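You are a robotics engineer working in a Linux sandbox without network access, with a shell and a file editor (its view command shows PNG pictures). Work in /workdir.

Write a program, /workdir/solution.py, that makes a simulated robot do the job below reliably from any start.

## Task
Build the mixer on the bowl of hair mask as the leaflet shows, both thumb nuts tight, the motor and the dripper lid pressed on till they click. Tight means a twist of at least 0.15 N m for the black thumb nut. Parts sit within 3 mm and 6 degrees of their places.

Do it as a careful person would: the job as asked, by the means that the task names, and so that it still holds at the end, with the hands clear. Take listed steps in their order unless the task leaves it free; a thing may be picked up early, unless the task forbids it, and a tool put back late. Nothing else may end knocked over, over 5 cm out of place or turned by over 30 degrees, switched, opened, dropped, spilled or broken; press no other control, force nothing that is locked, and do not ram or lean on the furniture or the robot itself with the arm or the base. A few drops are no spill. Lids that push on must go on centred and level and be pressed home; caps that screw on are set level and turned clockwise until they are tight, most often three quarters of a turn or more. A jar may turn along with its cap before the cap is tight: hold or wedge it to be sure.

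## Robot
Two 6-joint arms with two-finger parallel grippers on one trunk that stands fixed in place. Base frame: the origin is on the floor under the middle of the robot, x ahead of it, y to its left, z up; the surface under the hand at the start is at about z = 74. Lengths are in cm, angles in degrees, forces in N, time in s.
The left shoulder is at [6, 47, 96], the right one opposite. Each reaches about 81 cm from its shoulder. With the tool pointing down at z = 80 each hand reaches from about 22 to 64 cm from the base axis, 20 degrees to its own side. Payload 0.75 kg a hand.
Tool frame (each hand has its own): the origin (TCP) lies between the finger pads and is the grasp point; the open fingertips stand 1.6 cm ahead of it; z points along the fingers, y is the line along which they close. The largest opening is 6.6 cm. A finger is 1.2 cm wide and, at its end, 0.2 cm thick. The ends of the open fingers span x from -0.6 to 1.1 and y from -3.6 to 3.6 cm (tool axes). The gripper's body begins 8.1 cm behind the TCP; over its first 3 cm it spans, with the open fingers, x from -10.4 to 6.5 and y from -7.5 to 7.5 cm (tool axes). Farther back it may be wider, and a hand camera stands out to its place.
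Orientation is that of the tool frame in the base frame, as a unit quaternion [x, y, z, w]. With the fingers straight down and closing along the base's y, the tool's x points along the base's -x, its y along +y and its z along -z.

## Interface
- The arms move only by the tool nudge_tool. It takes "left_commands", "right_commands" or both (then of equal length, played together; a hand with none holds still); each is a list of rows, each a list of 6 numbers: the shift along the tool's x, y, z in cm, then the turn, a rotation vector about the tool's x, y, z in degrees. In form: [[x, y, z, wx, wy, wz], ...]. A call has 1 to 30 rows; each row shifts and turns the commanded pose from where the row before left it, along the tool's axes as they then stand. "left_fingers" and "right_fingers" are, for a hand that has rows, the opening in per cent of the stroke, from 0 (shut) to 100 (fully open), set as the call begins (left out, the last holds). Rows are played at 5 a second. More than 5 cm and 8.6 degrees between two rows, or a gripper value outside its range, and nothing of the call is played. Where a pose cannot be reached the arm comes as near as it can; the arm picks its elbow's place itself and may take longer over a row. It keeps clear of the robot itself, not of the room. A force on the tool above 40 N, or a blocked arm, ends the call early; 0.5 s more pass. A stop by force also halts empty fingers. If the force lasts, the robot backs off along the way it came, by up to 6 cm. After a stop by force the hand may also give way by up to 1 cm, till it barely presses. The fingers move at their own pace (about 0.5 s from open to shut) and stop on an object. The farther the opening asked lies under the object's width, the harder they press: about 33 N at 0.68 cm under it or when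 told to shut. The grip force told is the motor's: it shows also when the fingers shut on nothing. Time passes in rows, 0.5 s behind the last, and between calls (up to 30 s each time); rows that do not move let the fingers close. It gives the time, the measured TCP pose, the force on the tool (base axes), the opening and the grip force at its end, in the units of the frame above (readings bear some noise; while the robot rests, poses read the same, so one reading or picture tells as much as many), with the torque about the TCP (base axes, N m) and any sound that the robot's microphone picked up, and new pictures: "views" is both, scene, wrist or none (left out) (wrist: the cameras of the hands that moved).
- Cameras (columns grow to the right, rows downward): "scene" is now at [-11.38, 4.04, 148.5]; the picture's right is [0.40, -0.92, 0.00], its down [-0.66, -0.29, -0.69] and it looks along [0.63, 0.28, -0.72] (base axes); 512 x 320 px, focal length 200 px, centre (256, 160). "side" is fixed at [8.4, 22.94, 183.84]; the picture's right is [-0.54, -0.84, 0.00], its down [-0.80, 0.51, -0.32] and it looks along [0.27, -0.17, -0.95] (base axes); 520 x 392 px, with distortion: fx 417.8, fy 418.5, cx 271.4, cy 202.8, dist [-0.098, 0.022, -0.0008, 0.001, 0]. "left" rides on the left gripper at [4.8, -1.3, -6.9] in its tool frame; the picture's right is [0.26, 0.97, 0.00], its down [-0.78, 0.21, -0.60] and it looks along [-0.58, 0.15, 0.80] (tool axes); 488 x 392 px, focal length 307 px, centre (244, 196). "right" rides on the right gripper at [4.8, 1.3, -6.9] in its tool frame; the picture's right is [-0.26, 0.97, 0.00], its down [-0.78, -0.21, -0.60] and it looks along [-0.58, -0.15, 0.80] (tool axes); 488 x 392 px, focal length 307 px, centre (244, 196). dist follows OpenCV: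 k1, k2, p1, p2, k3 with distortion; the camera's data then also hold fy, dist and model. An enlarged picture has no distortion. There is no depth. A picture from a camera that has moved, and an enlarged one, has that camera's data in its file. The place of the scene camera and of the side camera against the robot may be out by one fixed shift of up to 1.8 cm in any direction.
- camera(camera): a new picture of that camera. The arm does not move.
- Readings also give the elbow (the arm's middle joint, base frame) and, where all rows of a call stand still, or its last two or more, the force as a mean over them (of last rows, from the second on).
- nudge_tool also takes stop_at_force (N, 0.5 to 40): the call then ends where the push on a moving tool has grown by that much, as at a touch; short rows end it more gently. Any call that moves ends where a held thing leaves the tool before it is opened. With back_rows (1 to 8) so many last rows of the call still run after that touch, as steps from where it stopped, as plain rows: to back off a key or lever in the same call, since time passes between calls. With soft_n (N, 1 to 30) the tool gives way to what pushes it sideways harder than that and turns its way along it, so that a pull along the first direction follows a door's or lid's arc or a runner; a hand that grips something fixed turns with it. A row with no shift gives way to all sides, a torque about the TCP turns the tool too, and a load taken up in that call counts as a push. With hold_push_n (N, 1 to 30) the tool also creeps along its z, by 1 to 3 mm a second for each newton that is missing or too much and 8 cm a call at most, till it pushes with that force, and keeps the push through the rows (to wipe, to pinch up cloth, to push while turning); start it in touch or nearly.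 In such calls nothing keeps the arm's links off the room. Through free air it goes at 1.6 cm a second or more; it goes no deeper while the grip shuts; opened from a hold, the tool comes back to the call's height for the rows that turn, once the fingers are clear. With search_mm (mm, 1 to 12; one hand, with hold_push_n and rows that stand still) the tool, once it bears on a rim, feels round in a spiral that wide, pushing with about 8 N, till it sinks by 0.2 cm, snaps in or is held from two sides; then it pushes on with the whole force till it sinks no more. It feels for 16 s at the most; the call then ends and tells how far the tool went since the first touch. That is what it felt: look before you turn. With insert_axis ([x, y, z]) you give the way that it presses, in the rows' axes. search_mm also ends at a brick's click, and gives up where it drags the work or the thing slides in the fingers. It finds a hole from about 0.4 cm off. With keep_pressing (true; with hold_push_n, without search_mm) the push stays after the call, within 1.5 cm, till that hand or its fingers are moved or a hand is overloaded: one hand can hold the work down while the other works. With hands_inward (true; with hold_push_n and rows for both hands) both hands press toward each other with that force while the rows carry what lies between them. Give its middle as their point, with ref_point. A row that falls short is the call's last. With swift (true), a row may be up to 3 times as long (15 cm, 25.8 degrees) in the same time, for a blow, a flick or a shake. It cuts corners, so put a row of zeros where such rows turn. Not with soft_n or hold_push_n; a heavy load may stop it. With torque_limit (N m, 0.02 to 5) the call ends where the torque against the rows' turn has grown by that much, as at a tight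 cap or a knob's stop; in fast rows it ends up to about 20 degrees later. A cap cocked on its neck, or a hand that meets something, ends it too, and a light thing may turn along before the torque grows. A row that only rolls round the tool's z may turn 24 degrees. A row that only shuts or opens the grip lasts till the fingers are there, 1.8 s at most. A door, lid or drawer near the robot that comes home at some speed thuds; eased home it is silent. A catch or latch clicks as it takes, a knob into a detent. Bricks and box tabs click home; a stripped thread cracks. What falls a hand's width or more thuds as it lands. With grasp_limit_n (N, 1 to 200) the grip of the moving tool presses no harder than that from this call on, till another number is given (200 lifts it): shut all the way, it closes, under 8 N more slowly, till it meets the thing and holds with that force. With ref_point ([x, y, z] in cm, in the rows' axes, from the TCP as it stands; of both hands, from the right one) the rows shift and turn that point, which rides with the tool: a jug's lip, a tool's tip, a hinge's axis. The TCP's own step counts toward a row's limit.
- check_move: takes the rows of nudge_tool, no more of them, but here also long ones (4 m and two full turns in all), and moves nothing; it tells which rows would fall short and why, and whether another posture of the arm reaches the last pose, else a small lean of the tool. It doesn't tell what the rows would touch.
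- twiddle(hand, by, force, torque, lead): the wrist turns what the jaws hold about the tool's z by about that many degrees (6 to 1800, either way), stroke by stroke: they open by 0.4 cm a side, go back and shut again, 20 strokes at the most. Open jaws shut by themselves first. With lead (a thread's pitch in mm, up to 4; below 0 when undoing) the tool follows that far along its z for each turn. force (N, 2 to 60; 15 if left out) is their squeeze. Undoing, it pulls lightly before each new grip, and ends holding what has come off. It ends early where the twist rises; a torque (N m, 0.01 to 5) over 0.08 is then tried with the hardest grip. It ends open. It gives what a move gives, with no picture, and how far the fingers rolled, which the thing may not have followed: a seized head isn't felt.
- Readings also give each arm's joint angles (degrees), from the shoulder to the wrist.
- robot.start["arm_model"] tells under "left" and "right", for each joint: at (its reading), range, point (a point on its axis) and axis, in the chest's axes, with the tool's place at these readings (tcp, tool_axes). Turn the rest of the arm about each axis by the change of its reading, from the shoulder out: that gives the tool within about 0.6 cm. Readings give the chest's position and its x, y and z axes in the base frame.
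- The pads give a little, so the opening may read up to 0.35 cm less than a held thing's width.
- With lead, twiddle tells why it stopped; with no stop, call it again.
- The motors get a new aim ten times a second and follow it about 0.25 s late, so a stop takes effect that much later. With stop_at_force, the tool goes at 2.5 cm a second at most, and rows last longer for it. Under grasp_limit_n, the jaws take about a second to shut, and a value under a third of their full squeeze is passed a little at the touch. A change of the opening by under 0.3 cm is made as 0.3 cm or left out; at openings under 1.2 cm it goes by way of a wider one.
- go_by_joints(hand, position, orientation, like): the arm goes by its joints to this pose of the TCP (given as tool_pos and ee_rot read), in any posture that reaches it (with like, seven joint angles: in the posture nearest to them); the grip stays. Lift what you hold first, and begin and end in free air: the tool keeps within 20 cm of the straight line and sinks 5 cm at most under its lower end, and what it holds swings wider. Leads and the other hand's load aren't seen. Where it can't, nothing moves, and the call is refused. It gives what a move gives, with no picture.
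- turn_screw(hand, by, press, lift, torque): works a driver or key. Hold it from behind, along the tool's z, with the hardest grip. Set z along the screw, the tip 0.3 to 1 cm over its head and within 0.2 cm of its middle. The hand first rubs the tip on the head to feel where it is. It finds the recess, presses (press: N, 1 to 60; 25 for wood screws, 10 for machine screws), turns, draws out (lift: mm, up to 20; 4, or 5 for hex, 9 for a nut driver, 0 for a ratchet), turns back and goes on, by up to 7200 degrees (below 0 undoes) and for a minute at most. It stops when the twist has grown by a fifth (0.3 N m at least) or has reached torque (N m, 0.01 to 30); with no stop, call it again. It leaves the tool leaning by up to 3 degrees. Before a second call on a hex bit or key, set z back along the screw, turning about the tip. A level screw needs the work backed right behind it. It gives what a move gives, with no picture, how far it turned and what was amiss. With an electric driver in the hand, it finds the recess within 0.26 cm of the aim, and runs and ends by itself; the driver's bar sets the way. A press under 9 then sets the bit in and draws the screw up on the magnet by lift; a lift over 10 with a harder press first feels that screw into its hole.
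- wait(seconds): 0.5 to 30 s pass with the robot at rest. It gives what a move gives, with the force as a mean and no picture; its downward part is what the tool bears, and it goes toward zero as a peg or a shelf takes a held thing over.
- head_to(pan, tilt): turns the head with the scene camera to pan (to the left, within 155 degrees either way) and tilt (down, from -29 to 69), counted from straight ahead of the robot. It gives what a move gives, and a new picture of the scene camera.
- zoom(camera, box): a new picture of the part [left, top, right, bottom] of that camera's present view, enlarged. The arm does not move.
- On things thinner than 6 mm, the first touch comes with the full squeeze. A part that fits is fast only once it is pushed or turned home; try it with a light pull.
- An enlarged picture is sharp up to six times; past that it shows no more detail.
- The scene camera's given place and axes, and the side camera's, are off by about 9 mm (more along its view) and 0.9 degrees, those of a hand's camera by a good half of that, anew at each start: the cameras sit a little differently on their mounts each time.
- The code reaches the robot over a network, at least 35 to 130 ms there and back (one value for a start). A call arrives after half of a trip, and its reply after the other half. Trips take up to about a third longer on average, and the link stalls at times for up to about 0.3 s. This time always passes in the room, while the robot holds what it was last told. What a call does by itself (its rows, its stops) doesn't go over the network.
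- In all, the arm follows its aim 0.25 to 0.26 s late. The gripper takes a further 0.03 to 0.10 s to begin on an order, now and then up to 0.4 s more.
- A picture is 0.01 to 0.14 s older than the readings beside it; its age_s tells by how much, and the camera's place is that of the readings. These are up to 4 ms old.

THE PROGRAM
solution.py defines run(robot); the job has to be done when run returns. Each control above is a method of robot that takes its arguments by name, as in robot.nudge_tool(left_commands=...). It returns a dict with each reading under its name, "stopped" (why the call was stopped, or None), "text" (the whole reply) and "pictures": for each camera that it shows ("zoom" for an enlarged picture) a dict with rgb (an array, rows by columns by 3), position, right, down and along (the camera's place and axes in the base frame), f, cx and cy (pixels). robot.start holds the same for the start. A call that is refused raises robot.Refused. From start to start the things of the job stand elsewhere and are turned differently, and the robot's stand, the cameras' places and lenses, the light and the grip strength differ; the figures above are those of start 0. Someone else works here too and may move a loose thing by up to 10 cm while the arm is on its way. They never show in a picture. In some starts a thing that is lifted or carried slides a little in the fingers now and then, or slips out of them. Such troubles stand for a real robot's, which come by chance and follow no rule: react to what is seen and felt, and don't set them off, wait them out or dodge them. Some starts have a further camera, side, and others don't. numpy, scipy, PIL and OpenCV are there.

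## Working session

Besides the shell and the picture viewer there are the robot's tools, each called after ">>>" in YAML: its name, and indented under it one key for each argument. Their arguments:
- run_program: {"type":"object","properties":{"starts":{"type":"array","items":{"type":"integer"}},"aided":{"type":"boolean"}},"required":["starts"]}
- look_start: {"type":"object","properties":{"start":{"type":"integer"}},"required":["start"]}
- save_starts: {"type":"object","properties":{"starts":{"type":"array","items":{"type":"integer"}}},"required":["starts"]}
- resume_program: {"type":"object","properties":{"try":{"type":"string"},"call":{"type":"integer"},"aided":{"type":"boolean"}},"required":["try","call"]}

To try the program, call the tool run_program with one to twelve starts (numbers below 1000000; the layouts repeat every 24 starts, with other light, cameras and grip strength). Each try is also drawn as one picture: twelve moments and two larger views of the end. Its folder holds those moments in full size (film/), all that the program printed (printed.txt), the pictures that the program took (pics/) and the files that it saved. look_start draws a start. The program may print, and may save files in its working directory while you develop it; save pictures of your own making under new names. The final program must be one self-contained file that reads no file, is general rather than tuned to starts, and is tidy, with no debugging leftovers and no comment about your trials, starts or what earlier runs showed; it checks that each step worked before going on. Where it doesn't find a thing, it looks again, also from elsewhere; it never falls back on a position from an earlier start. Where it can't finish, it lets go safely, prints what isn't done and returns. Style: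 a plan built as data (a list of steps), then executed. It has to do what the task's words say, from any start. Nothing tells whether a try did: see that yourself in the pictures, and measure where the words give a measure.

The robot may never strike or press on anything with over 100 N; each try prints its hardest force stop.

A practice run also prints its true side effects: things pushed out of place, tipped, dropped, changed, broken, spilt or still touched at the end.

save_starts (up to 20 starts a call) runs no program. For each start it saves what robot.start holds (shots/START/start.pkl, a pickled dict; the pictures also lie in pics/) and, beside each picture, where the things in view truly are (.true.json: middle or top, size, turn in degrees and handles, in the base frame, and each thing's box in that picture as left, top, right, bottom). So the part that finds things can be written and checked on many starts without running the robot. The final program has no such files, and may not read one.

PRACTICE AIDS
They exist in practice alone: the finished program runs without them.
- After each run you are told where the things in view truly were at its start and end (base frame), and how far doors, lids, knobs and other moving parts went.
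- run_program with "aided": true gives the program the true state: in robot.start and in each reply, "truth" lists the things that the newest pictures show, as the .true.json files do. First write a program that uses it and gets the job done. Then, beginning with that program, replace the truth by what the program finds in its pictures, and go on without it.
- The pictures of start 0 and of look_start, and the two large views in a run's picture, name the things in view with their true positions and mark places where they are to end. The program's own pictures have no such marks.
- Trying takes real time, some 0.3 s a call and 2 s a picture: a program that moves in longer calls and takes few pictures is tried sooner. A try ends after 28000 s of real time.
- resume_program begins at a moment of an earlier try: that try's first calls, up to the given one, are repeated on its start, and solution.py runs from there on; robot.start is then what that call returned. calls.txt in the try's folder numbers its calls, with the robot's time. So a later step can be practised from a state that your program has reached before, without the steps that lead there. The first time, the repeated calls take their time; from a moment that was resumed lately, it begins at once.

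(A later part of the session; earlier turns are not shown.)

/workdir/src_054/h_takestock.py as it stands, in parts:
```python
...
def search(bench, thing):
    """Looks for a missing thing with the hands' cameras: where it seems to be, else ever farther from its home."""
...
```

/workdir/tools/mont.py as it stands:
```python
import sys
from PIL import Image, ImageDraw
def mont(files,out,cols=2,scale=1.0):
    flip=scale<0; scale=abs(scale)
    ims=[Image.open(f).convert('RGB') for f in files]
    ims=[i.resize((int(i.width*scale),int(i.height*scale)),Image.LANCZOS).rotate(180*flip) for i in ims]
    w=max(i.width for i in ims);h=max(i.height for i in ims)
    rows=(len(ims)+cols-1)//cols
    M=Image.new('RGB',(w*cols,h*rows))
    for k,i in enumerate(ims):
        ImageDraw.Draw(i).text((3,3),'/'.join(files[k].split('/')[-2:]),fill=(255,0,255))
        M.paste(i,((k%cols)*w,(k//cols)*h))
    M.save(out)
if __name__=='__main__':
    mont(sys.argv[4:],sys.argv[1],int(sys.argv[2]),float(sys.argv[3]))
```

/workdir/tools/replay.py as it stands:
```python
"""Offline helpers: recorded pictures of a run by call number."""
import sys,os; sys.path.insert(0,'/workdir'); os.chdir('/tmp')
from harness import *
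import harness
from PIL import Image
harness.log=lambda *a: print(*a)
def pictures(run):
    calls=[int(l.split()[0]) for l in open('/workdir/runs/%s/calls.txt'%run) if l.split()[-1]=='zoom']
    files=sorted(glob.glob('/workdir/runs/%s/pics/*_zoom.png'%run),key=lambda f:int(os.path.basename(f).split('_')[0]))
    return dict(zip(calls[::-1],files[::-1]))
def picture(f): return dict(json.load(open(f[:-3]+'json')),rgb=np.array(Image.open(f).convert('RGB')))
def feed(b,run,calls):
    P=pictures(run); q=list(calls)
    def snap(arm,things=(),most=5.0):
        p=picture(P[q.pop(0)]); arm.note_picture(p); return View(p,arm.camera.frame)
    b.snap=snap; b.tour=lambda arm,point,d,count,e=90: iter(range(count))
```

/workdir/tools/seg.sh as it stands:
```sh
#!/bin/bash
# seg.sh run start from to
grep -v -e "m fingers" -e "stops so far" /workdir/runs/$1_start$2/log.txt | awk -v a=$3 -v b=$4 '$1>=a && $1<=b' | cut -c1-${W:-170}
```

```bash
cd /workdir && W=190 tools/seg.sh 054 101 0 110 | grep -v -e "spot" -e "travel" | head -110
```

```text
   1 STEP survey of the bench
  38   m r cover score 0.61 seen 334 step [ 1.23  1.94 -0.16 -0.47  0.04  0.17] chi 1 true [ 0.03 -0.4  -0.  ] tilt 0.0/0
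  38   m r board with holders score 0.54 seen 240 step [-0.01 -0.04  0.09  0.06  0.39 -0.46] chi 1
  38   m r motor score 0.71 seen 226 step [ 0.64 -0.02  0.12  0.47 -0.29 -0.27] chi 1 true [ 0.26 -0.61  0.06] tilt 90.4/90
  38   m r cover score 0.61 seen 339 step [-0.33  0.4  -0.12  0.21  0.7   0.61] chi 2 true [ 0.5  -0.38  0.  ] tilt 0.1/0
  38   m r board with holders score 0.54 seen 145 step [ 0.06  0.    0.01 -0.26  0.25  0.26] chi 4
  38   m r motor score 0.80 seen 128 step [ 0.01  0.18  0.1  -0.01 -0.24 -0.09] chi 2 true [ 0.69 -0.71  0.16] tilt 90.4/90
  38   m r motor score 0.72 seen 222 step [-0.01 -0.15 -0.07  2.68  1.41  0.23] chi 3 true [ 0.49 -0.69  0.1 ] tilt 90.3/90
  38   m r bowl score 0.48 seen 467 step [ -0.12  -0.08  -0.07   0.2   -0.14 -64.17] chi 2 true [ 1.16 -0.96 -0.01] tilt 0.1/0
  38   m r cover score 0.49 seen 308 step [-0.16  0.49 -0.39 -0.23  0.06 -0.18] chi 10 true [ 1.19 -0.91 -0.03] tilt 0.2/0
  38   m r lid score 0.34 seen 287 step [-0.32 -0.02  0.09  3.32  0.98  1.63] chi 2 true [ 2.21 -0.67  0.11] tilt 3.6/0
  38   m r board with pegs score 0.49 seen 119 step [ 0.19  0.2  -0.18 -0.27 -0.07 -0.64] chi 2
  38   m r board with holders score 0.64 seen 99 step [-0.05  0.19 -0.05 -0.07 -0.18 -0.13] chi 2
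  38   m r motor score 0.70 seen 228 step [ 0.02  0.02  0.09 -0.74 -0.5  -0.08] chi 3 true [ 0.65 -0.83  0.1 ] tilt 90.2/90
  38   m r cover score 0.63 seen 377 step [-0.07  0.18 -0.07  0.14  0.11 -0.04] chi 3 true [ 0.97 -0.81 -0.03] tilt 0.1/0
  38   m r board with holders score 0.58 seen 212 step [-0.02  0.1  -0.08  0.03 -0.11 -0.08] chi 1
  38   m r bowl score 0.48 seen 139 step [-0.29 -0.    0.06 -0.12  0.31  8.59] chi 8 true [ 1.44 -1.13  0.02] tilt 0.1/0
  38   m r board with holders score 0.53 seen 243 step [-0.02  0.02 -0.    0.02  0.11 -0.14] chi 2
  38   m r motor score 0.67 seen 239 step [-0.07  0.01  0.07 -0.18 -0.07 -0.07] chi 0 true [ 0.53 -1.18  0.05] tilt 90.3/90
  38   m r motor score 0.71 seen 226 step [ 1.95  1.77  0.03  0.55  0.09 -0.02] chi 1 true [ 0.   -0.98  0.01] tilt 89.8/90
  38   m r cover score 0.61 seen 339 step [-1.11  1.71  0.38  1.12  1.7   1.52] chi 2 true [ 0.45 -0.3  -0.  ] tilt 0.0/0
  38   m r bowl score 0.53 seen 91 step [-0.48 -0.23  0.21 -0.44 -0.12 -2.05] chi 3 true [ 1.02 -0.42  0.01] tilt 0.2/0
  38   m r board with holders score 0.53 seen 147 step [ 0.18  0.04 -0.17 -0.03  0.62  0.29] chi 3
  38   m r motor score 0.80 seen 129 step [ 0.07 -0.08  0.01 -0.02 -0.04 -0.24] chi 0 true [ 0.62 -0.47  0.  ] tilt 90.6/90
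  38   m r motor score 0.72 seen 223 step [ 0.01 -0.09 -0.04  2.53  1.28  0.26] chi 2 true [ 0.51 -0.45 -0.04] tilt 90.5/90
  38   m r bowl score 0.48 seen 457 step [  0.21  -0.4   -0.37   0.32  -0.65 -77.98] chi 15 true [ 0.63 -0.41 -0.  ] tilt 0.3/0
  38   m r cover score 0.48 seen 310 step [-0.2   0.49 -0.34 -0.    0.11 -0.2 ] chi 6 true [ 1.17 -0.63 -0.03] tilt 0.2/0
  38   m r lid score 0.34 seen 287 step [-0.3  -0.2   0.19  3.35  0.97  1.63] chi 2 true [ 2.12 -0.34  0.18] tilt 3.6/0
  38   m r board with pegs score 0.50 seen 119 step [ 0.14  0.2  -0.12 -0.22 -0.09 -0.47] chi 1
  38   m r board with holders score 0.64 seen 99 step [-0.02  0.13 -0.01 -0.1  -0.35 -0.16] chi 4
  38   m r motor score 0.70 seen 228 step [ 0.03  0.05  0.09 -0.81 -0.56 -0.12] chi 5 true [ 0.7  -0.63  0.03] tilt 90.4/90
  38   m r cover score 0.63 seen 377 step [-0.17  0.05 -0.14 -0.09  0.05  0.16] chi 5 true [ 1.31 -0.61 -0.03] tilt 0.2/0
  38   m r board with holders score 0.58 seen 210 step [-0.02  0.1  -0.06  0.07 -0.14 -0.16] chi 2
  38   m FAIL r bowl score 0.37 seen 143 step [ 0.94 -0.56  0.82 -0.02  0.86  0.7 ] chi 30 true [ 1.09 -1.71  0.02] tilt 0.3/0
  38   m r board with holders score 0.54 seen 240 step [ 0.   -0.02  0.05  0.18  0.01 -0.21] chi 2
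  38   m r motor score 0.67 seen 238 step [-0.08  0.01  0.08 -0.   -0.01 -0.07] chi 0 true [ 0.85 -0.78  0.03] tilt 90.3/90
  38   m r cover score 0.61 seen 334 step [ 0.02 -0.08 -0.    0.   -0.16  0.09] chi 5 true [ 1.37 -0.67 -0.02] tilt 0.1/0
  38   m r board with holders score 0.53 seen 243 step [-0.01 -0.05 -0.02  0.06 -0.09 -0.11] chi 4
  38   m r cover score 0.61 seen 340 step [0.99 2.77 0.08 0.66 1.38 1.53] chi 2 true [ 0.01 -0.15 -0.  ] tilt 0.0/0
  38   m r board with holders score 0.55 seen 145 step [ 0.22  0.07  0.04 -0.25  0.57  1.79] chi 2
  38   m r bowl score 0.52 seen 92 step [-0.85 -0.28  0.33 -0.3  -0.34 -3.04] chi 4 true [ 1.25 -0.26  0.01] tilt 0.3/0
  38   m r motor score 0.72 seen 222 step [ 0.07  0.16  0.01  0.17 -0.15  0.74] chi 0 true [ 0.59 -0.38  0.01] tilt 90.3/90
  38   m r bowl score 0.48 seen 458 step [  0.25  -0.38  -0.39   0.34  -0.52 -57.91] chi 7 true [ 0.74 -0.15  0.  ] tilt 0.4/0
  38   m r cover score 0.48 seen 311 step [-0.16  0.69 -0.34 -0.02  0.04 -0.23] chi 3 true [ 0.3  -0.57 -0.02] tilt 0.1/0
  38   m r lid score 0.35 seen 287 step [-0.58  0.44  0.07  3.2   0.82  1.71] chi 2 true [ 0.86 -0.55  0.16] tilt 3.4/0
  38   m r board with pegs score 0.43 seen 121 step [ 0.02  0.37 -0.17 -0.31 -0.07  0.3 ] chi 2
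  38   m r board with holders score 0.67 seen 94 step [-0.08  0.26 -0.06 -0.13 -0.41 -0.09] chi 6
  38   m r motor score 0.70 seen 226 step [-0.01 -0.07 -0.2  -3.2  -2.05 -0.53] chi 5 true [ 0.32 -0.49  0.13] tilt 90.3/90
  38   m r cover score 0.63 seen 377 step [-0.14  0.07 -0.01  0.09  0.09  0.17] chi 1 true [ 0.39 -0.28 -0.04] tilt 0.2/0
  38   m r board with holders score 0.59 seen 208 step [ 0.    0.    0.01 -0.03 -0.17 -0.1 ] chi 1
  38   m r bowl score 0.50 seen 132 step [-0.1  -0.62  0.13 -0.15  0.44  5.39] chi 5 true [ 0.94 -0.25  0.02] tilt 0.2/0
  38   m r board with holders score 0.54 seen 230 step [ 0.1  -0.15  0.11  0.19 -0.15 -0.38] chi 8
  38   m r motor score 0.67 seen 238 step [-0.08  0.    0.04 -0.87 -0.43 -0.11] chi 1 true [ 0.33 -0.29  0.07] tilt 90.4/90
  38   m r cover score 0.61 seen 334 step [ 0.03 -0.1   0.03  0.01 -0.18  0.08] chi 7 true [ 0.62 -0.14 -0.02] tilt 0.1/0
  38   m r board with holders score 0.53 seen 243 step [-0.01 -0.05 -0.01  0.07 -0.1  -0.13] chi 5
  38   m r motor score 0.71 seen 225 step [-0.02 -0.05  0.07 -0.18 -0.09 -0.04] chi 3 true [ 0.52 -0.17  0.03] tilt 90.3/90
  38   m r motor score 0.72 seen 217 step [1.72 1.9  0.07 0.18 1.11 0.46] chi 1 true [-0.33 -0.92  0.15] tilt 88.4/90
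  38   m r board with holders score 0.73 seen 96 step [-0.03  0.36 -0.43 -1.8   1.17 -0.11] chi 2
  38   m r cover score 0.62 seen 88 step [-0.05  0.28 -0.01  0.79  0.03 -0.75] chi 4 true [ 0.47 -0.37 -0.  ] tilt 0.3/0
  38   m r bowl score 0.48 seen 467 step [ -0.63  -0.06   0.     0.25  -0.1  -64.02] chi 3 true [ 0.86 -0.75 -0.  ] tilt 0.1/0
  38   m r cover score 0.49 seen 313 step [-0.31  0.6  -0.39 -0.18  0.26 -0.13] chi 4 true [ 0.75 -0.5  -0.02] tilt 0.3/0
  38   m r lid score 0.34 seen 288 step [-0.45 -0.07  0.11  3.12  0.9   1.58] chi 2 true [ 1.44 -0.39  0.12] tilt 3.4/0
  38   m r board with pegs score 0.44 seen 130 step [ 0.08  0.32 -0.21 -0.35 -0.12 -0.21] chi 2
  38   m r board with holders score 0.63 seen 99 step [ 0.05  0.04  0.03  0.01 -0.12  0.2 ] chi 3
  38   m r motor score 0.71 seen 226 step [ 0.02  0.13  0.1   1.38  0.02 -0.31] chi 3 true [ 0.59 -0.94  0.04] tilt 90.3/90
  38   m r cover score 0.63 seen 377 step [-0.12  0.08  0.   -0.13  0.11  0.66] chi 5 true [ 0.82 -0.68 -0.04] tilt 0.3/0
  38   m r board with holders score 0.58 seen 209 step [ 0.01 -0.07  0.05  0.08  0.06  0.1 ] chi 1
  38   m r bowl score 0.49 seen 136 step [-0.2  -0.17  0.18 -0.09  0.31  7.61] chi 7 true [ 0.98 -0.84  0.02] tilt 0.1/0
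  38   m r board with holders score 0.54 seen 235 step [ 0.03 -0.16  0.05  0.07  0.2  -0.16] chi 4
  38   m r motor score 0.67 seen 238 step [-0.12  0.04  0.07  0.18  0.09 -0.02] chi 1 true [ 0.45 -1.    0.06] tilt 90.3/90
  38   m r cover score 0.61 seen 334 step [ 0.05 -0.12  0.01 -0.14 -0.2   0.44] chi 6 true [ 0.71 -0.88 -0.02] tilt 0.1/0
  38   m r board with holders score 0.53 seen 243 step [ 0.   -0.06 -0.03  0.02 -0.06 -0.05] chi 4
  38   m r motor score 0.71 seen 226 step [-0.02 -0.05  0.09  0.04 -0.01 -0.03] chi 2 true [ 0.5  -0.91  0.03] tilt 90.3/90
  38   m r cover score 0.61 seen 339 step [ 0.05  0.12 -0.1  -0.13 -0.    0.13] chi 1 true [ 0.71 -0.89 -0.02] tilt 0.1/0
  38   m r board with holders score 0.52 seen 147 step [ 0.01  0.03 -0.05 -0.09  0.26  0.16] chi 4
  38   m r motor score 0.80 seen 130 step [-0.05  0.01  0.09  0.12  0.07 -0.  ] chi 1 true [ 0.47 -0.94  0.02] tilt 90.3/90
  38   m r bowl score 0.48 seen 474 step [  0.49   2.64   0.27  -0.31   1.19 -63.39] chi 3 true [-0.3  -0.87  0.  ] tilt 0.1/0
  38   m r cover score 0.49 seen 302 step [ 0.44  1.02 -0.61  0.28  0.36  0.52] chi 5 true [ 0.66 -0.48 -0.02] tilt 0.1/0
  38   m r lid score 0.35 seen 288 step [-0.54  0.14  0.14  3.25  0.87  2.01] chi 2 true [ 1.67 -0.1   0.16] tilt 3.5/0
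  38   m r board with holders score 0.64 seen 99 step [ 0.08 -0.06  0.04 -0.26 -0.14 -0.4 ] chi 1
  38   m r board with pegs score 0.49 seen 117 step [ 0.13  0.27 -0.12 -0.2  -0.14 -0.59] chi 1
  38   m r motor score 0.71 seen 226 step [-0.05 -0.01  0.13  0.39 -0.71 -0.54] chi 0 true [ 0.62 -0.42  0.04] tilt 90.9/90
  38   m r cover score 0.63 seen 377 step [-0.35  0.21  0.01  0.26  0.19  1.07] chi 4 true [ 0.71 -0.78 -0.02] tilt 0.2/0
  38   m r board with holders score 0.58 seen 211 step [ 0.05 -0.17  0.03  0.    0.18 -0.01] chi 3
  38   m r bowl score 0.47 seen 136 step [0.36 0.76 0.18 0.06 0.17 6.72] chi 8 true [ 0.03 -0.98  0.01] tilt 0.2/0
  38   m r board with holders score 0.54 seen 226 step [ 0.44  0.11  0.25  0.4  -0.2  -1.  ] chi 9
  38   m r motor score 0.67 seen 237 step [-0.07 -0.02  0.08 -1.07 -0.2  -0.04] chi 1 true [-0.22 -0.97  0.05] tilt 90.5/90
  38   m r cover score 0.61 seen 334 step [ 0.04 -0.03 -0.02 -0.07 -0.23  0.26] chi 2 true [-0.13 -0.96 -0.03] tilt 0.1/0
  38   m r board with holders score 0.53 seen 243 step [-0.02 -0.05 -0.03  0.06 -0.   -0.05] chi 4
  38   m r motor score 0.71 seen 227 step [ 0.01 -0.07  0.06 -0.18  0.01 -0.04] chi 4 true [-0.2  -0.97  0.02] tilt 90.4/90
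  38   m r cover score 0.61 seen 339 step [ 0.03  0.11 -0.08 -0.05  0.02  0.1 ] chi 1 true [-0.13 -0.96 -0.04] tilt 0.2/0
  38   m r board with holders score 0.52 seen 147 step [ 0.01  0.03 -0.07 -0.11  0.3   0.15] chi 5
  38   m r motor score 0.81 seen 127 step [-0.05 -0.01  0.06 -0.16  0.02  0.01] chi 1 true [-0.22 -0.98  0.02] tilt 90.3/90
  38   m r motor score 0.72 seen 222 step [ 0.01 -0.04  0.1   0.7   0.45  0.12] chi 2 true [-0.22 -0.99  0.04] tilt 90.3/90
  38   m r motor score 0.71 seen 225 step [ 1.61  2.09 -0.2  -0.    0.31  0.5 ] chi 2 true [-0.21 -0.38 -0.01] tilt 89.8/90
  38   m r cover score 0.63 seen 378 step [-0.61  0.1  -0.17 -1.15  1.56  0.99] chi 1 true [ 0.18 -0.55 -0.  ] tilt 0.0/0
  38   m r board with holders score 0.58 seen 211 step [-0.03  0.04  0.03 -0.13 -0.14  0.87] chi 0
  38   m r board with holders score 0.54 seen 235 step [ 0.24 -0.07  0.08 -0.25  0.16 -0.58] chi 2
  38   m r motor score 0.67 seen 240 step [-0.09  0.03  0.09  1.72  1.36  0.04] chi 2 true [ 0.43 -0.62  0.04] tilt 90.6/90
  38   m r cover score 0.61 seen 334 step [ 0.11  0.    0.01  0.03 -0.25  0.03] chi 2 true [ 0.47 -0.43  0.  ] tilt 0.0/0
  38   m r board with holders score 0.53 seen 242 step [-0.02 -0.04  0.01  0.13 -0.05 -0.03] chi 2
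  38   m r motor score 0.71 seen 226 step [-0.06 -0.07  0.17 -0.63 -0.2  -0.03] chi 2 true [ 0.22 -0.32 -0.03] tilt 90.5/90
  38   m r cover score 0.61 seen 339 step [-0.01  0.06 -0.15 -0.08  0.11  0.06] chi 1 true [ 0.14 -0.25 -0.01] tilt 0.1/0
  38   m r board with holders score 0.53 seen 146 step [ 0.02  0.04 -0.04 -0.14  0.23  0.22] chi 4
  38   m r motor score 0.80 seen 128 step [-0.1   0.01  0.14 -0.26 -0.04  0.05] chi 3 true [ 0.45 -0.38 -0.06] tilt 90.5/90
  38   m r motor score 0.72 seen 223 step [ 0.   -0.08  0.19 -0.05  0.15  0.12] chi 4 true [ 0.24 -0.09  0.01] tilt 90.4/90
  38   m r bowl score 0.47 seen 468 step [ -0.23   0.12   0.02   0.25  -0.04 -58.26] chi 2 true [ 0.7  -0.29  0.  ] tilt 0.1/0
  38   m r cover score 0.48 seen 310 step [-0.14  0.56 -0.37 -0.15 -0.01 -0.19] chi 12 true [ 0.55 -0.4  -0.03] tilt 0.1/0
  38   m r lid score 0.34 seen 289 step [-0.49  0.15  0.13  3.35  1.04  1.94] chi 2 true [ 0.9  -0.19  0.18] tilt 3.7/0
  38   m r board with pegs score 0.44 seen 126 step [ 0.04  0.37 -0.14 -0.21  0.01 -0.04] chi 1
```

```bash
cd /workdir && W=150 tools/seg.sh 054 101 39 96 | grep -e bowl -e STEP -e FIT -e sink | awk '$1!=56 || NR%6==0' | tail -42; ls runs/054_start101/m | grep bowl | head -20
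```

```text
  58   m l bowl score 0.57 seen 501 step [-0.01  0.03  0.06 -0.07 -0.08  0.04] chi 3 true [ 0.31 -0.59  0.03] tilt 0.1/0
  58   m l bowl score 0.47 seen 587 step [-0.95  0.9  -0.08  1.14 -2.33 -6.75] chi 8 true [ 0.92 -0.75  0.02] tilt 0.1/0
  58   m l bowl score 0.61 seen 529 step [-0.2  -0.21 -0.06 -0.14 -0.26 -0.11] chi 9 true [ 0.19 -0.59  0.01] tilt 0.1/0
  58   m l bowl score 0.58 seen 480 step [-0.14 -0.07  0.23 -0.14 -0.05  0.08] chi 9 true [ 0.27 -0.58  0.  ] tilt 0.1/0
  58   m l bowl score 0.43 seen 480 step [ 0.03  0.06  0.01  0.49 -0.23  0.07] chi 7 true [ 0.3  -0.62  0.01] tilt 0.1/0
  58   m l bowl score 0.57 seen 498 step [-0.02  0.02  0.14 -0.1  -0.14  0.09] chi 2 true [ 0.33 -0.65  0.01] tilt 0.1/0
  58   m l bowl score 0.36 seen 560 step [ 0.03  0.18 -0.05  0.43  0.06 -0.14] chi 7 true [ 0.28 -0.62  0.01] tilt 0.1/0
  58   m l bowl score 0.49 seen 545 step [-1.15 -1.35  1.01 -1.18 -0.6  -0.79] chi 22 true [ 0.35 -0.56  0.02] tilt 0.2/0
  58   m l bowl score 0.57 seen 481 step [-0.13 -0.21  0.59 -0.24 -0.52 -0.55] chi 11 true [ 0.28 -0.54  0.01] tilt 0.2/0
  58   m l bowl score 0.43 seen 482 step [ 0.02  0.19  0.01  0.51 -0.39  0.22] chi 17 true [ 0.31 -0.69  0.02] tilt 0.1/0
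  58   m l bowl score 0.56 seen 501 step [-0.    0.    0.27 -0.13 -0.21 -0.04] chi 6 true [ 0.34 -0.74  0.02] tilt 0.1/0
  58   m l bowl score 0.36 seen 560 step [ 0.15  0.13  0.15  0.15 -0.12  0.13] chi 5 true [ 0.4  -0.8   0.02] tilt 0.0/0
  58   m l bowl score 0.47 seen 587 step [-0.07  0.04  0.17  0.19  0.12 -0.  ] chi 10 true [ 0.39 -0.79  0.03] tilt 0.0/0
  58   m l bowl score 0.43 seen 483 step [ 0.14  0.36 -1.39  3.04 -0.33  1.38] chi 45 true [ 0.22 -0.59  0.01] tilt 0.1/0
  58   m l bowl score 0.57 seen 499 step [-0.07 -0.4   0.18 -0.21 -0.1   0.19] chi 4 true [ 0.15 -0.54  0.02] tilt 0.0/0
  58   m l bowl score 0.36 seen 559 step [-0.16  0.26  0.06  0.24  0.22 -0.5 ] chi 5 true [ 0.11 -0.47  0.02] tilt 0.2/0
  58   m l bowl score 0.47 seen 585 step [-0.01 -0.04  0.1   0.19  0.13  0.15] chi 10 true [ 0.2  -0.59  0.03] tilt 0.1/0
  58   m l bowl score 0.61 seen 529 step [ 0.   -0.03  0.04 -0.01  0.   -0.04] chi 1 true [ 0.29 -0.66  0.03] tilt 0.1/0
  58   m l bowl score 0.58 seen 481 step [-0.02 -0.02  0.08 -0.06 -0.05 -0.16] chi 1 true [ 0.3  -0.65  0.03] tilt 0.1/0
  58   m l bowl score 0.44 seen 481 step [ 0.04  0.09  0.04  0.29 -0.09  0.55] chi 0 true [ 0.27 -0.64  0.04] tilt 0.1/0
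  58   m l bowl score 0.57 seen 499 step [ 0.06  0.02 -0.02 -0.16 -0.14  0.2 ] chi 1 true [ 0.22 -0.63  0.03] tilt 0.1/0
  58   m l bowl score 0.37 seen 559 step [ 0.12  0.14  0.08  0.08 -0.    0.  ] chi 0 true [ 0.22 -0.64  0.03] tilt 0.2/0
  58   m l bowl score 0.47 seen 585 step [-0.01  0.01  0.09  0.14  0.17  0.19] chi 3 true [ 0.25 -0.59  0.04] tilt 0.2/0
  58   m l bowl score 0.61 seen 528 step [-0.   -0.    0.06 -0.09  0.06 -0.04] chi 0 true [ 0.29 -0.63  0.04] tilt 0.1/0
  58   m l bowl score 0.58 seen 481 step [-0.02 -0.02  0.07 -0.1  -0.05 -0.22] chi 1 true [ 0.27 -0.61  0.01] tilt 0.1/0
  59 STEP bowl within reach
  59 CHECKPOINT bowl within reach call 59 real 749 cpu 111 robot 195.2
  59 STEP beater 1
  61   m l bowl score 0.56 seen 510 step [-0.01 -0.02  0.04 -0.07 -0.01 -0.16] chi 0 true [ 0.27 -0.61  0.01] tilt 0.1/0
  75 FIT left beater 1 pitch -15
  79   m l bowl score 0.51 seen 250 step [ 0.02 -0.02  0.03 -0.05  0.   -1.24] chi 1 true [ 0.28 -0.63  0.01] tilt 0.1/0
  84   sink to 2.34 at 2.36 aside [0. 0.] off [-0.06  0.01 -0.   -0.13 -0.16 -0.2 ] F [1.0, -0.8, 4.1] gap 0.46
  85   sink to 1.89 at 1.97 aside [0. 0.] off [ 0.03  0.06  0.    0.17 -0.02 -0.11] F [-10.8, 7.0, 2.3] gap 0.46
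  86   sink to 1.44 at 1.41 aside [0. 0.] off [-0.13  0.03 -0.    0.15  0.23  0.03] F [-0.3, 0.0, 3.7] gap 0.46
  87   sink to 0.96 at 0.99 aside [0. 0.] off [-0.12  0.02 -0.    0.14  0.23 -0.06] F [2.1, -0.8, 3.0] gap 0.46
  88   sink to 0.51 at 0.58 aside [0. 0.] off [-0.1  -0.   -0.    0.13  0.24 -0.19] F [1.0, -1.4, 4.1] gap 0.46
  89   sink to 0.06 at 0.09 aside [0. 0.] off [-0.05 -0.04 -0.    0.04  0.14  0.19] F [0.8, -0.7, 4.4] gap 0.46
  90   sink to -0.25 at -0.18 aside [0. 0.] off [0.01 0.03 0.   0.   0.03 0.2 ] F [1.3, -1.0, 3.5] gap 0.46
  94   m l bowl score 0.30 seen 224 step [-0.03  0.    0.05 -0.52  0.21 -0.  ] chi 10 true [ 0.25 -0.63  0.01] tilt 0.1/0
  94   m l bowl score 0.37 seen 228 step [-0.02  0.02  0.05 -1.73  0.6  -5.34] chi 48 true [ 0.27 -0.61  0.02] tilt 1.2/0
  94   m l bowl score 0.42 seen 234 step [ 0.02  0.04  0.03 -2.44  1.74 -6.26] chi 23 true [ 0.31 -0.59  0.02] tilt 2.8/0
  94   m l bowl score 0.55 seen 296 step [ 0.01  0.06  0.02 -2.04  2.52 55.86] chi 9 true [ 0.2  -0.51  0.03] tilt 3.0/0
0038_bowl.jpg
0058_bowl.jpg
0061_bowl.jpg
0079_bowl.jpg
0094_bowl.jpg
0097_bowl.jpg
0099_bowl.jpg
0101_bowl.jpg
0103_bowl.jpg
0119_bowl.jpg
0136_bowl.jpg
0148_bowl.jpg
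0151_bowl.jpg
0169_bowl.jpg
0191_bowl.jpg
0220_bowl.jpg
0243_bowl.jpg
0271_bowl.jpg
0302_bowl.jpg
0318_bowl.jpg
```

```bash
cd /workdir && python3 - <<'E'
import sys; sys.path.insert(0,'tools')
from replay import *
P=pictures('054_start101'); print({k:os.path.basename(v) for k,v in sorted(P.items()) if k<100})
import shutil
ims=[cv2.imread(P[k]) for k in sorted(P) if 39<k<=61]
ims=[cv2.resize(i,(400,320)) for i in ims][:9]
while len(ims)%3: ims.append(ims[0]*0)
cv2.imwrite('/tmp/a.png',np.vstack([np.hstack(ims[i:i+3]) for i in range(0,len(ims),3)]))
E
python3 tools/mont.py /tmp/b.png 3 1 runs/054_start101/m/0061_bowl.jpg runs/054_start101/m/0079_bowl.jpg runs/054_start101/m/0094_bowl.jpg
```

```text
{7: '008_zoom.png', 8: '009_zoom.png', 9: '010_zoom.png', 10: '011_zoom.png', 11: '012_zoom.png', 12: '013_zoom.png', 13: '014_zoom.png', 14: '015_zoom.png', 15: '016_zoom.png', 16: '017_zoom.png', 17: '018_zoom.png', 18: '019_zoom.png', 20: '022_zoom.png', 23: '026_zoom.png', 26: '030_zoom.png', 29: '034_zoom.png', 32: '039_zoom.png', 34: '042_zoom.png', 36: '045_zoom.png', 38: '047_zoom.png', 41: '051_zoom.png', 43: '054_zoom.png', 46: '058_zoom.png', 48: '060_zoom.png', 51: '064_zoom.png', 53: '066_zoom.png', 56: '070_zoom.png', 58: '072_zoom.png', 61: '076_zoom.png', 63: '078_zoom.png', 64: '079_zoom.png', 66: '082_zoom.png', 68: '085_zoom.png', 74: '091_zoom.png', 78: '096_zoom.png', 79: '097_zoom.png', 94: '113_zoom.png', 95: '114_zoom.png', 97: '116_zoom.png', 99: '119_zoom.png'}
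```

View /tmp/a.png

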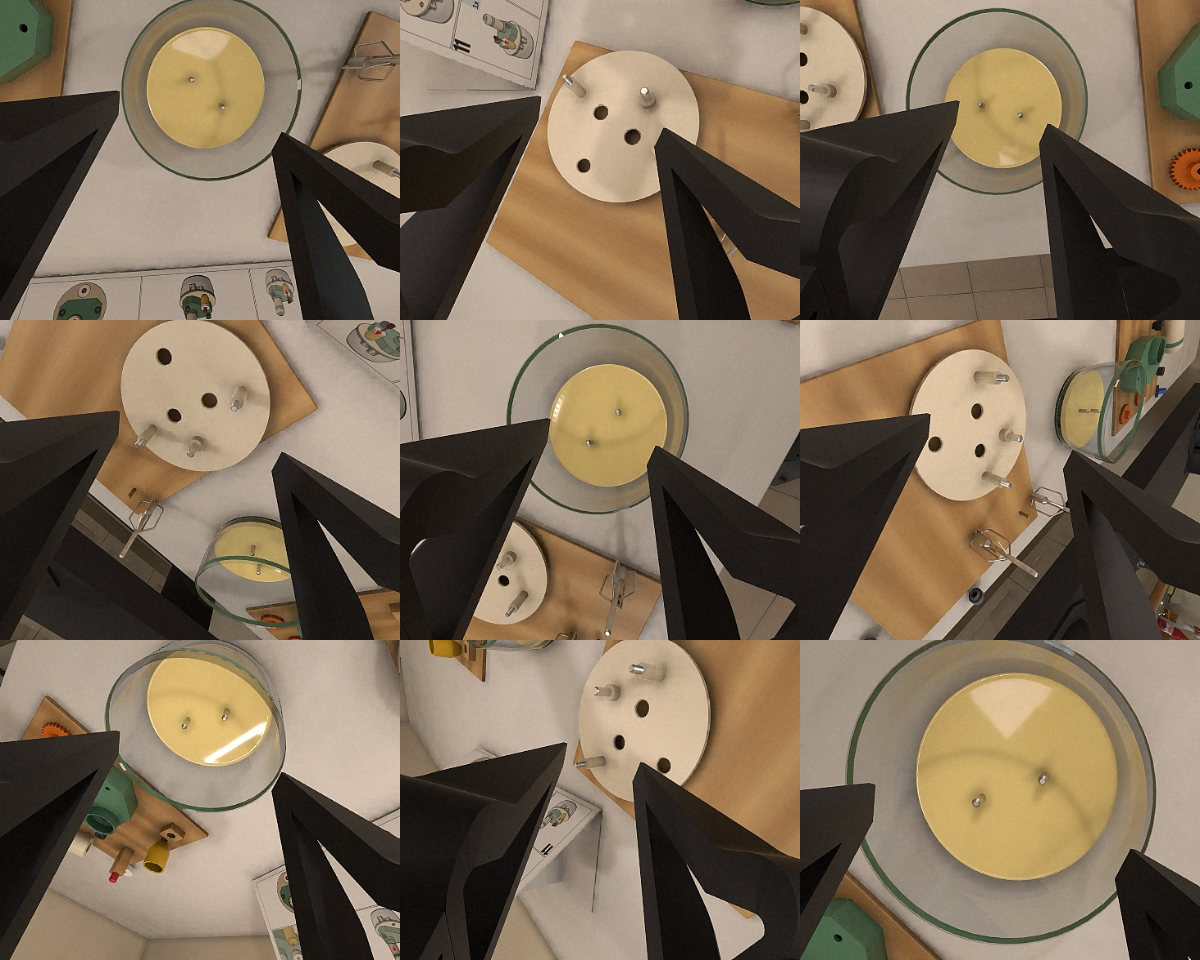

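View /tmp/b.png

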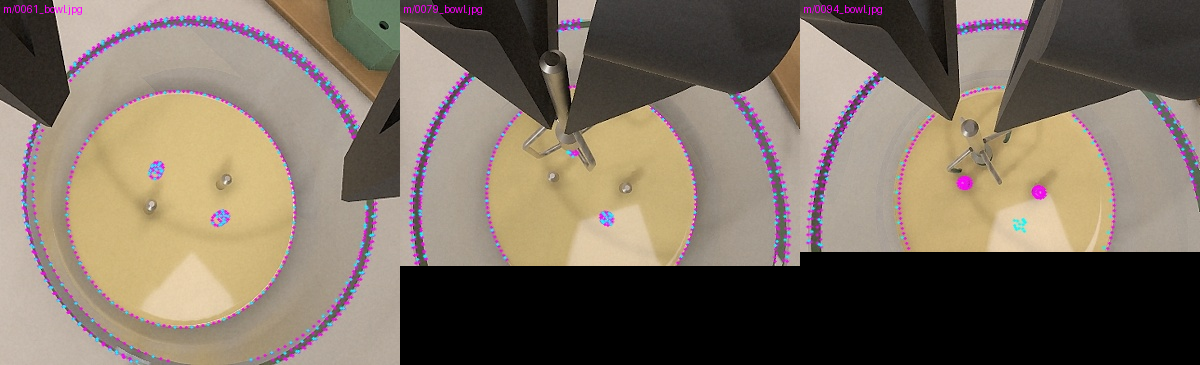

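```bash
cd /workdir && python3 - <<'E'
import glob,re
for f in sorted(glob.glob('runs/05[0-4]_start*/log.txt')):
    L=open(f).read().split('\n'); out=[]; on=False; last=[]
    for l in L:
        if 'FIT' in l: on='beater' in l; last=[]
        if on and 'sink to' in l:
            m=re.search(r'sink to (\S+) at (\S+).*F \[(.*?)\]',l); last.append((float(m[1]),float(m[2]),float(m[3].split(',')[2])))
        if on and 'fingers' in l and '->' in l and last:
            out.append(' '.join('%.2f>%.2f(%.0f)'%t for t in last[-2:])); on=False
    print(f.split('/')[1],' | '.join(out))
E
grep -h "moved mixer bowl" runs/0[45]*/log.txt | awk '{print}' | python3 -c "
import sys,re
for l in sys.stdin:
    n=[float(x) for x in re.findall(r'-?\d+\.?\d*',l)]
    d=((n[1]-n[5])**2+(n[2]-n[6])**2)**.5
    if d>2: print(int(n[0]),'%.1f'%d,n[8]-n[4],end=' ; ')
"
```

```text
050_start72 
053_start40 -0.20>0.04(8) -0.25>0.04(5) | -0.00>0.03(4) -0.25>0.04(5)
053_start49 0.14>0.09(1) -0.25>0.08(11) | -0.20>0.16(13) -0.25>0.17(10)
053_start53 -0.05>-0.03(5) -0.25>-0.08(6) | 0.00>0.00(4) -0.25>-0.01(8)
053_start56 -0.20>-0.05(6) -0.25>-0.06(12) | 0.00>0.09(2) -0.25>0.08(4)
053_start76 -0.20>-0.00(11) -0.25>0.01(-2) | -0.12>0.01(6) -0.25>0.01(4)
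053_start78 0.13>0.14(5) -0.25>-0.11(7) | 0.05>0.08(5) -0.25>0.03(8)
053_start81 0.02>0.10(4) -0.25>0.00(6) | 0.08>0.04(4) -0.25>0.02(6)
053_start82 -0.03>0.07(2) -0.25>0.05(8) | 0.06>0.11(4) -0.25>0.06(11)
053_start83 0.02>0.04(3) -0.25>0.01(8) | -0.20>0.04(11) -0.25>0.04(10)
053_start84 -0.20>-0.01(7) -0.25>0.07(-2) | -0.13>0.05(4) -0.25>0.04(5)
053_start86 0.12>0.14(5) -0.25>-0.01(6) | 0.08>0.15(4) -0.25>0.05(8)
053_start87 -0.20>-0.08(4) -0.25>-0.08(4) | 0.10>0.15(4) -0.25>-0.05(9)
054_start101 0.06>0.09(4) -0.25>-0.18(4) | -0.17>0.14(11) -0.25>0.13(11)
054_start103 0.07>0.11(3) -0.25>0.01(8) | -0.20>0.04(11) -0.25>0.04(11)
054_start104 -0.20>-0.01(5) -0.25>-0.01(3) | 0.01>0.12(5) -0.25>-0.01(8)
054_start109 -0.20>-0.05(6) -0.25>-0.04(6) | 0.06>0.04(4) -0.25>0.00(10)
054_start113 0.08>0.14(4) -0.25>0.03(8) | -0.20>0.11(10) -0.25>0.10(14)
054_start114 -0.20>-0.04(3) -0.25>-0.05(5) | -0.05>0.06(4) -0.25>-0.04(8)
054_start115 -0.20>0.02(8) -0.25>0.03(4) | -0.20>0.01(4) -0.25>-0.00(9)
054_start78 0.08>0.12(4) -0.25>-0.01(8) | -0.20>0.07(7) -0.25>0.07(7)
054_start96 -0.20>-0.02(5) -0.25>-0.03(6) | 0.04>0.14(3) -0.25>0.00(6)
054_start97 -0.18>0.02(10) -0.25>0.02(14) | 0.06>0.14(5) -0.25>-0.01(10)
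054_start98 0.02>0.07(5) -0.25>-0.09(8) | -0.06>0.10(3) -0.25>-0.11(5)
054_start99 -0.20>-0.04(9) -0.25>-0.04(9)
72 7.7 3.0 ; 73 2.4 0.0 ; 70 6.6 -3.0 ; 68 6.9 2.0 ; 67 3.2 0.0 ; 566 4.7 -17.0 ; 70 8.5 1.0 ; 71 6.3 -1.0 ; 835 2.3 -19.0 ; 68 6.8 -4.0 ; 72 7.0 4.0 ; 487 2.2 -13.0 ; 71 6.9 -2.0 ; 71 6.9 -2.0 ; 72 7.6 0.0 ; 675 5.4 54.0 ; 637 2.3 -22.0 ; 68 6.8 -1.0 ; 65 7.1 1.0 ; 67 3.8 1.0 ; 71 7.0 0.0 ; 71 7.3 1.0 ; 72 7.3 0.0 ; 
```

```bash
cd /workdir && cat src/d_view.py
```

```text
# ---------------------------------------------------------------- pictures and edge fitting

# the ranges of red against green, blue against green and brightness, as logarithms and against the white table
TINTS = {"wood": ((0.17, 0.27), (-0.55, -0.32), (-0.45, 0.2)), "steel": ((0.01, 0.17), (-0.3, -0.02), (-0.55, -0.18)),
         "blue": ((-0.7, -0.2), (0.3, 0.8), (-2.5, -0.6)), "mask": ((0.03, 0.09), (-0.45, -0.3), (-0.1, 0.25)),
         "grey": ((-0.05, 0.02), (0.02, 0.11), (-0.75, -0.38)), "green": ((-0.4, -0.17), (-0.3, -0.1), (-1.0, -0.1)),
         "red": ((0.7, 1.4), (-0.45, 0.05), (-0.7, 0.15)), "white": ((-0.03, 0.0), (0.0, 0.05), (0.05, 0.4)),
         "yellow": ((0.15, 0.4), (-2.2, -0.8), (-1.0, 0.2)), "cream": ((0.01, 0.06), (-0.16, -0.07), (-0.1, 0.4)),
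         "orange": ((0.45, 0.9), (-1.3, -0.3), (-0.8, 0.3)), "black": ((-0.05, 0.08), (-0.12, 0.1), (-4.0, -0.8))}
TINT_SLACK = (0.04, 0.06, 0.14)
SCATTER = 1.3 * (np.arange(500)[:, None] * (0.7549, 0.5698) % 1) - 0.15


def gather(maps, layers, places, weights, span):
    """The weighted sum of the maps' values at the places, for every shift of up to span."""
    votes = np.zeros((2 * span + 1, 2 * span + 1), np.float32)
    for layer, (x, y), weight in zip(layers, np.round(places).astype(int) - span, np.float32(weights)):
        patch = maps[layer, max(y, 0):y + 2 * span + 1, max(x, 0):x + 2 * span + 1]
        votes[max(-y, 0):, max(-x, 0):][:patch.shape[0], :patch.shape[1]] += weight * patch
    return votes


class View:
    """One picture, the frame of its camera and the bodies that may stand in its way."""

    def __init__(self, picture, frame):
        self.rgb = np.asarray(picture["rgb"])
        self.f, self.centre = float(picture["f"]), np.array([picture["cx"], picture["cy"]], float) - 0.5
        self.size = np.array(self.rgb.shape[1::-1])
        self.frame, self.screens = frame, []
        self.forget()

    @property
    def eye(self):
        return self.frame[:3, 3]

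    def forget(self):
        self.tensors, self.maps = {}, {}

    def project(self, points):
        local = (np.asarray(points, float) - self.eye) @ self.frame[:3, :3]
        return local[..., :2] / np.maximum(local[..., 2:], 0.1) * self.f + self.centre

    def rays(self, pixels):
        flat = (np.atleast_2d(pixels) - self.centre) / self.f
        return unit(np.c_[flat, np.ones(len(flat))]) @ self.frame[:3, :3].T

    def on_level(self, pixel, z):
        ray = self.rays(pixel)[0]
        return self.eye + ray * (z - self.eye[2]) / min(ray[2], -0.05)

    def holds(self, pixels, margin=3):
        return ((pixels > margin) & (pixels < self.size - 1 - margin)).all(-1)

    def scale(self, point):
        """Pixels to the centimetre at a point."""
        return self.f / max((point - self.eye) @ self.frame[:3, 2], 1.0)

    def tensor(self, blur):
        """Products of the colour gradients, in units of the picture's grain."""
        if blur not in self.tensors:
            image = cv2.GaussianBlur(np.sqrt(self.rgb.astype(np.float32) + 8), (0, 0), blur)
            grey = image.mean(2, keepdims=True)
            image = 1.6 * image - 0.6 * grey
            gx, gy = cv2.Sobel(image, cv2.CV_32F, 1, 0), cv2.Sobel(image, cv2.CV_32F, 0, 1)
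            tensor = np.dstack([cv2.transform(p, np.ones((1, 3))) for p in (gx * gx, gx * gy, gy * gy)])
            grain = max(float(np.percentile((tensor[::3, ::3, 0] + tensor[::3, ::3, 2]), 40)), 0.02 / blur ** 2)
            self.tensors[blur] = tensor / grain
        return self.tensors[blur]

    def outline(self, shape, frame, count=400):
        """The shape's edges that the camera sees: points, pixels, normals in the picture, weights."""
        spacing = max(shape.radius * 16 / count, 2.0 / self.scale(carry(frame, shape.centre)))
        points, along, weights = shape.edges(carry(inverse(frame), self.eye), spacing)
        points, along = carry(frame, points), along @ frame[:3, :3].T
        pixels = self.project(points)
        keep = self.holds(pixels)
        points, along, weights, pixels = points[keep], along[keep], weights[keep], pixels[keep]
        if len(points):
            tangent = self.project(points + 0.01 * along) - pixels
            weights = weights * np.minimum(np.linalg.norm(tangent, axis=1) / (0.007 * self.scale(points.mean(0))), 1)
            normals = unit(tangent)[:, ::-1] * (1, -1)
            far = np.linalg.norm(points - self.eye, axis=1)
            aside = [self.rays(pixels + side * 0.012 * self.f / far[:, None] * normals) for side in (1, -1)]
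            own = depth_along([(shape, frame)], self.eye, np.vstack(aside)).reshape(2, -1).max(0)
            keep = (own > far - 0.06) & (depth_along(self.screens, self.eye, self.rays(pixels)) > far - 0.1)
            return points[keep], pixels[keep], normals[keep], weights[keep]
        return points, pixels, pixels, weights

    def ridges(self, pixels, normals, reach, blur):
        """Edge strength (0 to 1) and place of the edges met along each normal."""
        offsets = np.arange(-np.ceil(reach / blur) - 1, np.ceil(reach / blur) + 2) * blur
        spots = (pixels[:, None] + offsets[:, None] * normals[:, None]).astype(np.float32)
        xx, xy, yy = np.moveaxis(cv2.remap(self.tensor(blur), spots, None, cv2.INTER_LINEAR), 2, 0)
        nx, ny = normals[:, :1], normals[:, 1:]
        across = np.maximum(xx * nx * nx + 2 * xy * nx * ny + yy * ny * ny, 0)
        slope = np.sqrt(across)
        before, here, after = slope[:, :-2], slope[:, 1:-1], slope[:, 2:]
        strength = (across / (across + 30) * (across / (xx + yy + 1e-6)) ** 6)[:, 1:-1]
        fine = np.clip(0.5 * (before - after) / np.minimum(before - 2 * here + after, -1e-6), -0.5, 0.5)
        return np.where((here > before) & (here >= after), strength, 0), offsets[1:-1] + fine * blur

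    def edge_maps(self, stride):
        """For each of eight directions, how near each place of a coarse grid is to an edge of that direction."""
        if stride not in self.maps:
            xx, xy, yy = np.moveaxis(self.tensor(1.0 if stride < 3 else 2.0), 2, 0)
            maps = []
            for angle in np.radians(np.arange(8) * 22.5):
                c, s = np.float32([np.cos(angle), np.sin(angle)])
                across = np.maximum(xx * (c * c) + xy * (2 * c * s) + yy * (s * s), 0)
                share = np.square(across / (xx + yy + 1e-6))
                strength = cv2.GaussianBlur(across / (across + 60) * share * share, (0, 0), 0.6 * stride)
                maps.append(strength[::stride, ::stride])
            maps = np.array(maps)
            self.maps[stride] = maps - 0.5 * maps.mean(0)
        return self.maps[stride]

    def edge_votes(self, shape, frame, span, stride):
        """For each shift on the coarse grid, how well the shape's edges fit the picture: those along it and those across."""
        _, pixels, normals, weights = self.outline(shape, frame, 110)
        bins = np.round(np.degrees(np.arctan2(normals[:, 1], normals[:, 0])) / 22.5).astype(int) % 8
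        along = np.abs(normals @ np.linalg.eigh((normals.T * weights) @ normals)[1][:, 1]) > 0.8
        maps = self.edge_maps(stride)
        return np.array([gather(maps, bins[some], pixels[some] / stride, weights[some] / (weights[some].sum() + 2), span)
                         for some in (along, ~along)])

    def slide(self, shape, frame, radius, stride):
        """Slides the shape's outline over the picture, by up to radius pixels. Gives the best match and its frame."""
        span = int(radius / stride) + 1
        votes = self.edge_votes(shape, frame, span, stride).mean(0)
        centre = carry(frame, shape.centre)
        ray = self.rays(self.project(centre) + stride * (np.array(cheapest(-votes))[::-1] - span))[0]
        swing = np.r_[0, 0, 0, turn_between(centre - self.eye, ray)]
        return float(votes.max()), nudged(frame, swing, self.eye) if votes.any() else frame

    def tint_maps(self, stride):
        """For each of the tints, how well each place of a coarse grid matches it. The table and the boards tell the light."""
        if ("tints", stride) not in self.maps:
            image = cv2.blur(self.rgb, (stride + 1, stride + 1))[::stride, ::stride]
            red, green, blue = np.moveaxis(np.log(image.astype(np.float32) + 6), 2, 0)
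            skip = red.shape[1] // 60
            rays = self.rays(stride * skip * np.argwhere(np.isfinite(red[::skip, ::skip]))[:, ::-1])
            far = (TABLE_Z - self.eye[2]) / np.minimum(rays[:, 2], -0.05)
            benched = (np.abs(self.eye + far[:, None] * rays - (50, 15, 0))[:, :2] < (28, 65)).all(1)
            hues = np.c_[(red - green)[::skip, ::skip].ravel(), (blue - green)[::skip, ::skip].ravel()][benched]
            casts = np.array(list(product(np.arange(-0.1, 0.22, 0.01), np.arange(-0.28, 0.1, 0.01))), np.float32)
            tree = cKDTree(np.vstack([hues, hues - (0.205, -0.39), casts.mean(0)]))
            cast = casts[tree.query_ball_point(casts, 0.03, return_length=True).argmax()]
            shrink = min(1.3 * np.median(far) / self.f, 0.5)
            rough = cv2.medianBlur(cv2.resize(self.rgb[..., 0], None, fx=shrink, fy=shrink, interpolation=cv2.INTER_AREA), 25)
            light = np.log(cv2.resize(rough, red.shape[::-1]).astype(np.float32) + 6)
            tint = red - green - cast[0], blue - green - cast[1], red - light
            self.maps["tints", stride] = np.array([
                np.exp(-0.5 * sum(((t - np.clip(t, *span)) / slack) ** 2 for t, span, slack in zip(tint, spans, TINT_SLACK)))
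                for spans in TINTS.values()])
        return self.maps["tints", stride]

    def tint_votes(self, shape, frame, span, stride):
        """How well the shape's colours fit the picture, and end where it ends, for each shift on the coarse grid."""
        corners = self.project(carry(frame, shape.hull))
        pixels = corners.min(0) + np.ptp(corners, axis=0) * SCATTER
        pixels = pixels[self.holds(pixels)]
        if not len(pixels):
            return np.zeros((2 * span + 1, 2 * span + 1), np.float32)
        rays = self.rays(pixels)
        depths = shape.hit(carry(inverse(frame), self.eye), rays @ frame[:3, :3])
        far = np.minimum(depths.min(0), length(carry(frame, shape.centre) - self.eye))
        open_view = depth_along(self.screens, self.eye, rays) > far
        on = np.isfinite(depths.min(0))
        tints = np.array([list(TINTS).index(solid.colour) for solid in shape.opaque])[depths.argmin(0)]
        tints[~on] = np.bincount(tints[on], minlength=1).argmax()
        used = np.where(on, np.cumsum(on), np.cumsum(~on)) <= 65
        weights = open_view * np.where(on, 1 / (1 + (on & used & open_view).sum()), -0.5 / (1 + (~on & used).sum()))
        return gather(self.tint_maps(stride), tints[used], pixels[used] / stride, weights[used], span)

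    def slopes(self, points, pixels, normals, pivot):
        """Pixels that each edge point moves along its normal for a shift (cm) and turn (degrees)."""
        depth = (points - self.eye) @ self.frame[:3, 2]
        local = np.c_[normals, -(normals * (pixels - self.centre)).sum(1) / self.f] * (self.f / depth)[:, None]
        push = local @ self.frame[:3, :3].T
        return np.c_[push, np.radians(cross(points - pivot, push))]


@dataclass
class Fit:
    frame: np.ndarray
    score: float = 0.0
    seen: float = 0.0
    worst: float = 0.0   # the score of the edges of the direction that fits least
    spread: np.ndarray = field(default_factory=lambda: np.eye(6) * 100)


def fit_edges(view, shape, frame, firm, reaches, guess=None):
    """Moves the shape until its edges lie on the picture's edges, held to the guess by the information matrix firm."""
    guess = frame if guess is None else guess
    for reach in reaches:
        centre = carry(frame, shape.centre)
        points, pixels, normals, weights = view.outline(shape, frame)
        if not len(points):
            return Fit(frame)
        slopes = view.slopes(points, pixels, normals, centre)
        strength, place = view.ridges(pixels, normals, reach, 2.0 if reach > 9 else 1.0)
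        step, away = np.zeros(6), difference(frame, guess, shape.centre)
        share = weights * min(1.0, 80 / weights.sum())
        for width in np.geomspace(0.6 * reach, max(0.25 * reach, 0.6), 5):
            pull = strength * np.exp(-0.5 * ((place - (slopes @ step)[:, None]) / width) ** 2)
            total = pull.sum(1)
            trust = share * total / (total + 0.15) / max(0.5 * width, 0.5) ** 2
            information = slopes.T @ (slopes * trust[:, None]) + firm
            aim = (pull * place).sum(1) / (total + 1e-9)
            step = np.linalg.solve(information, slopes.T @ (trust * aim) - firm @ away)
        frame = nudged(frame, step, centre)
    match = (strength * np.exp(-0.5 * ((place - (slopes @ step)[:, None]) / 0.9) ** 2)).max(1)
    facing = weights * (ring(1.0, 12)[:6] @ normals.T) ** 4
    worst = (facing @ match / (facing.sum(1) + 2)).min()
    return Fit(frame, float(match @ weights / weights.sum()), float(weights.sum()), float(worst), np.linalg.inv(information))
```

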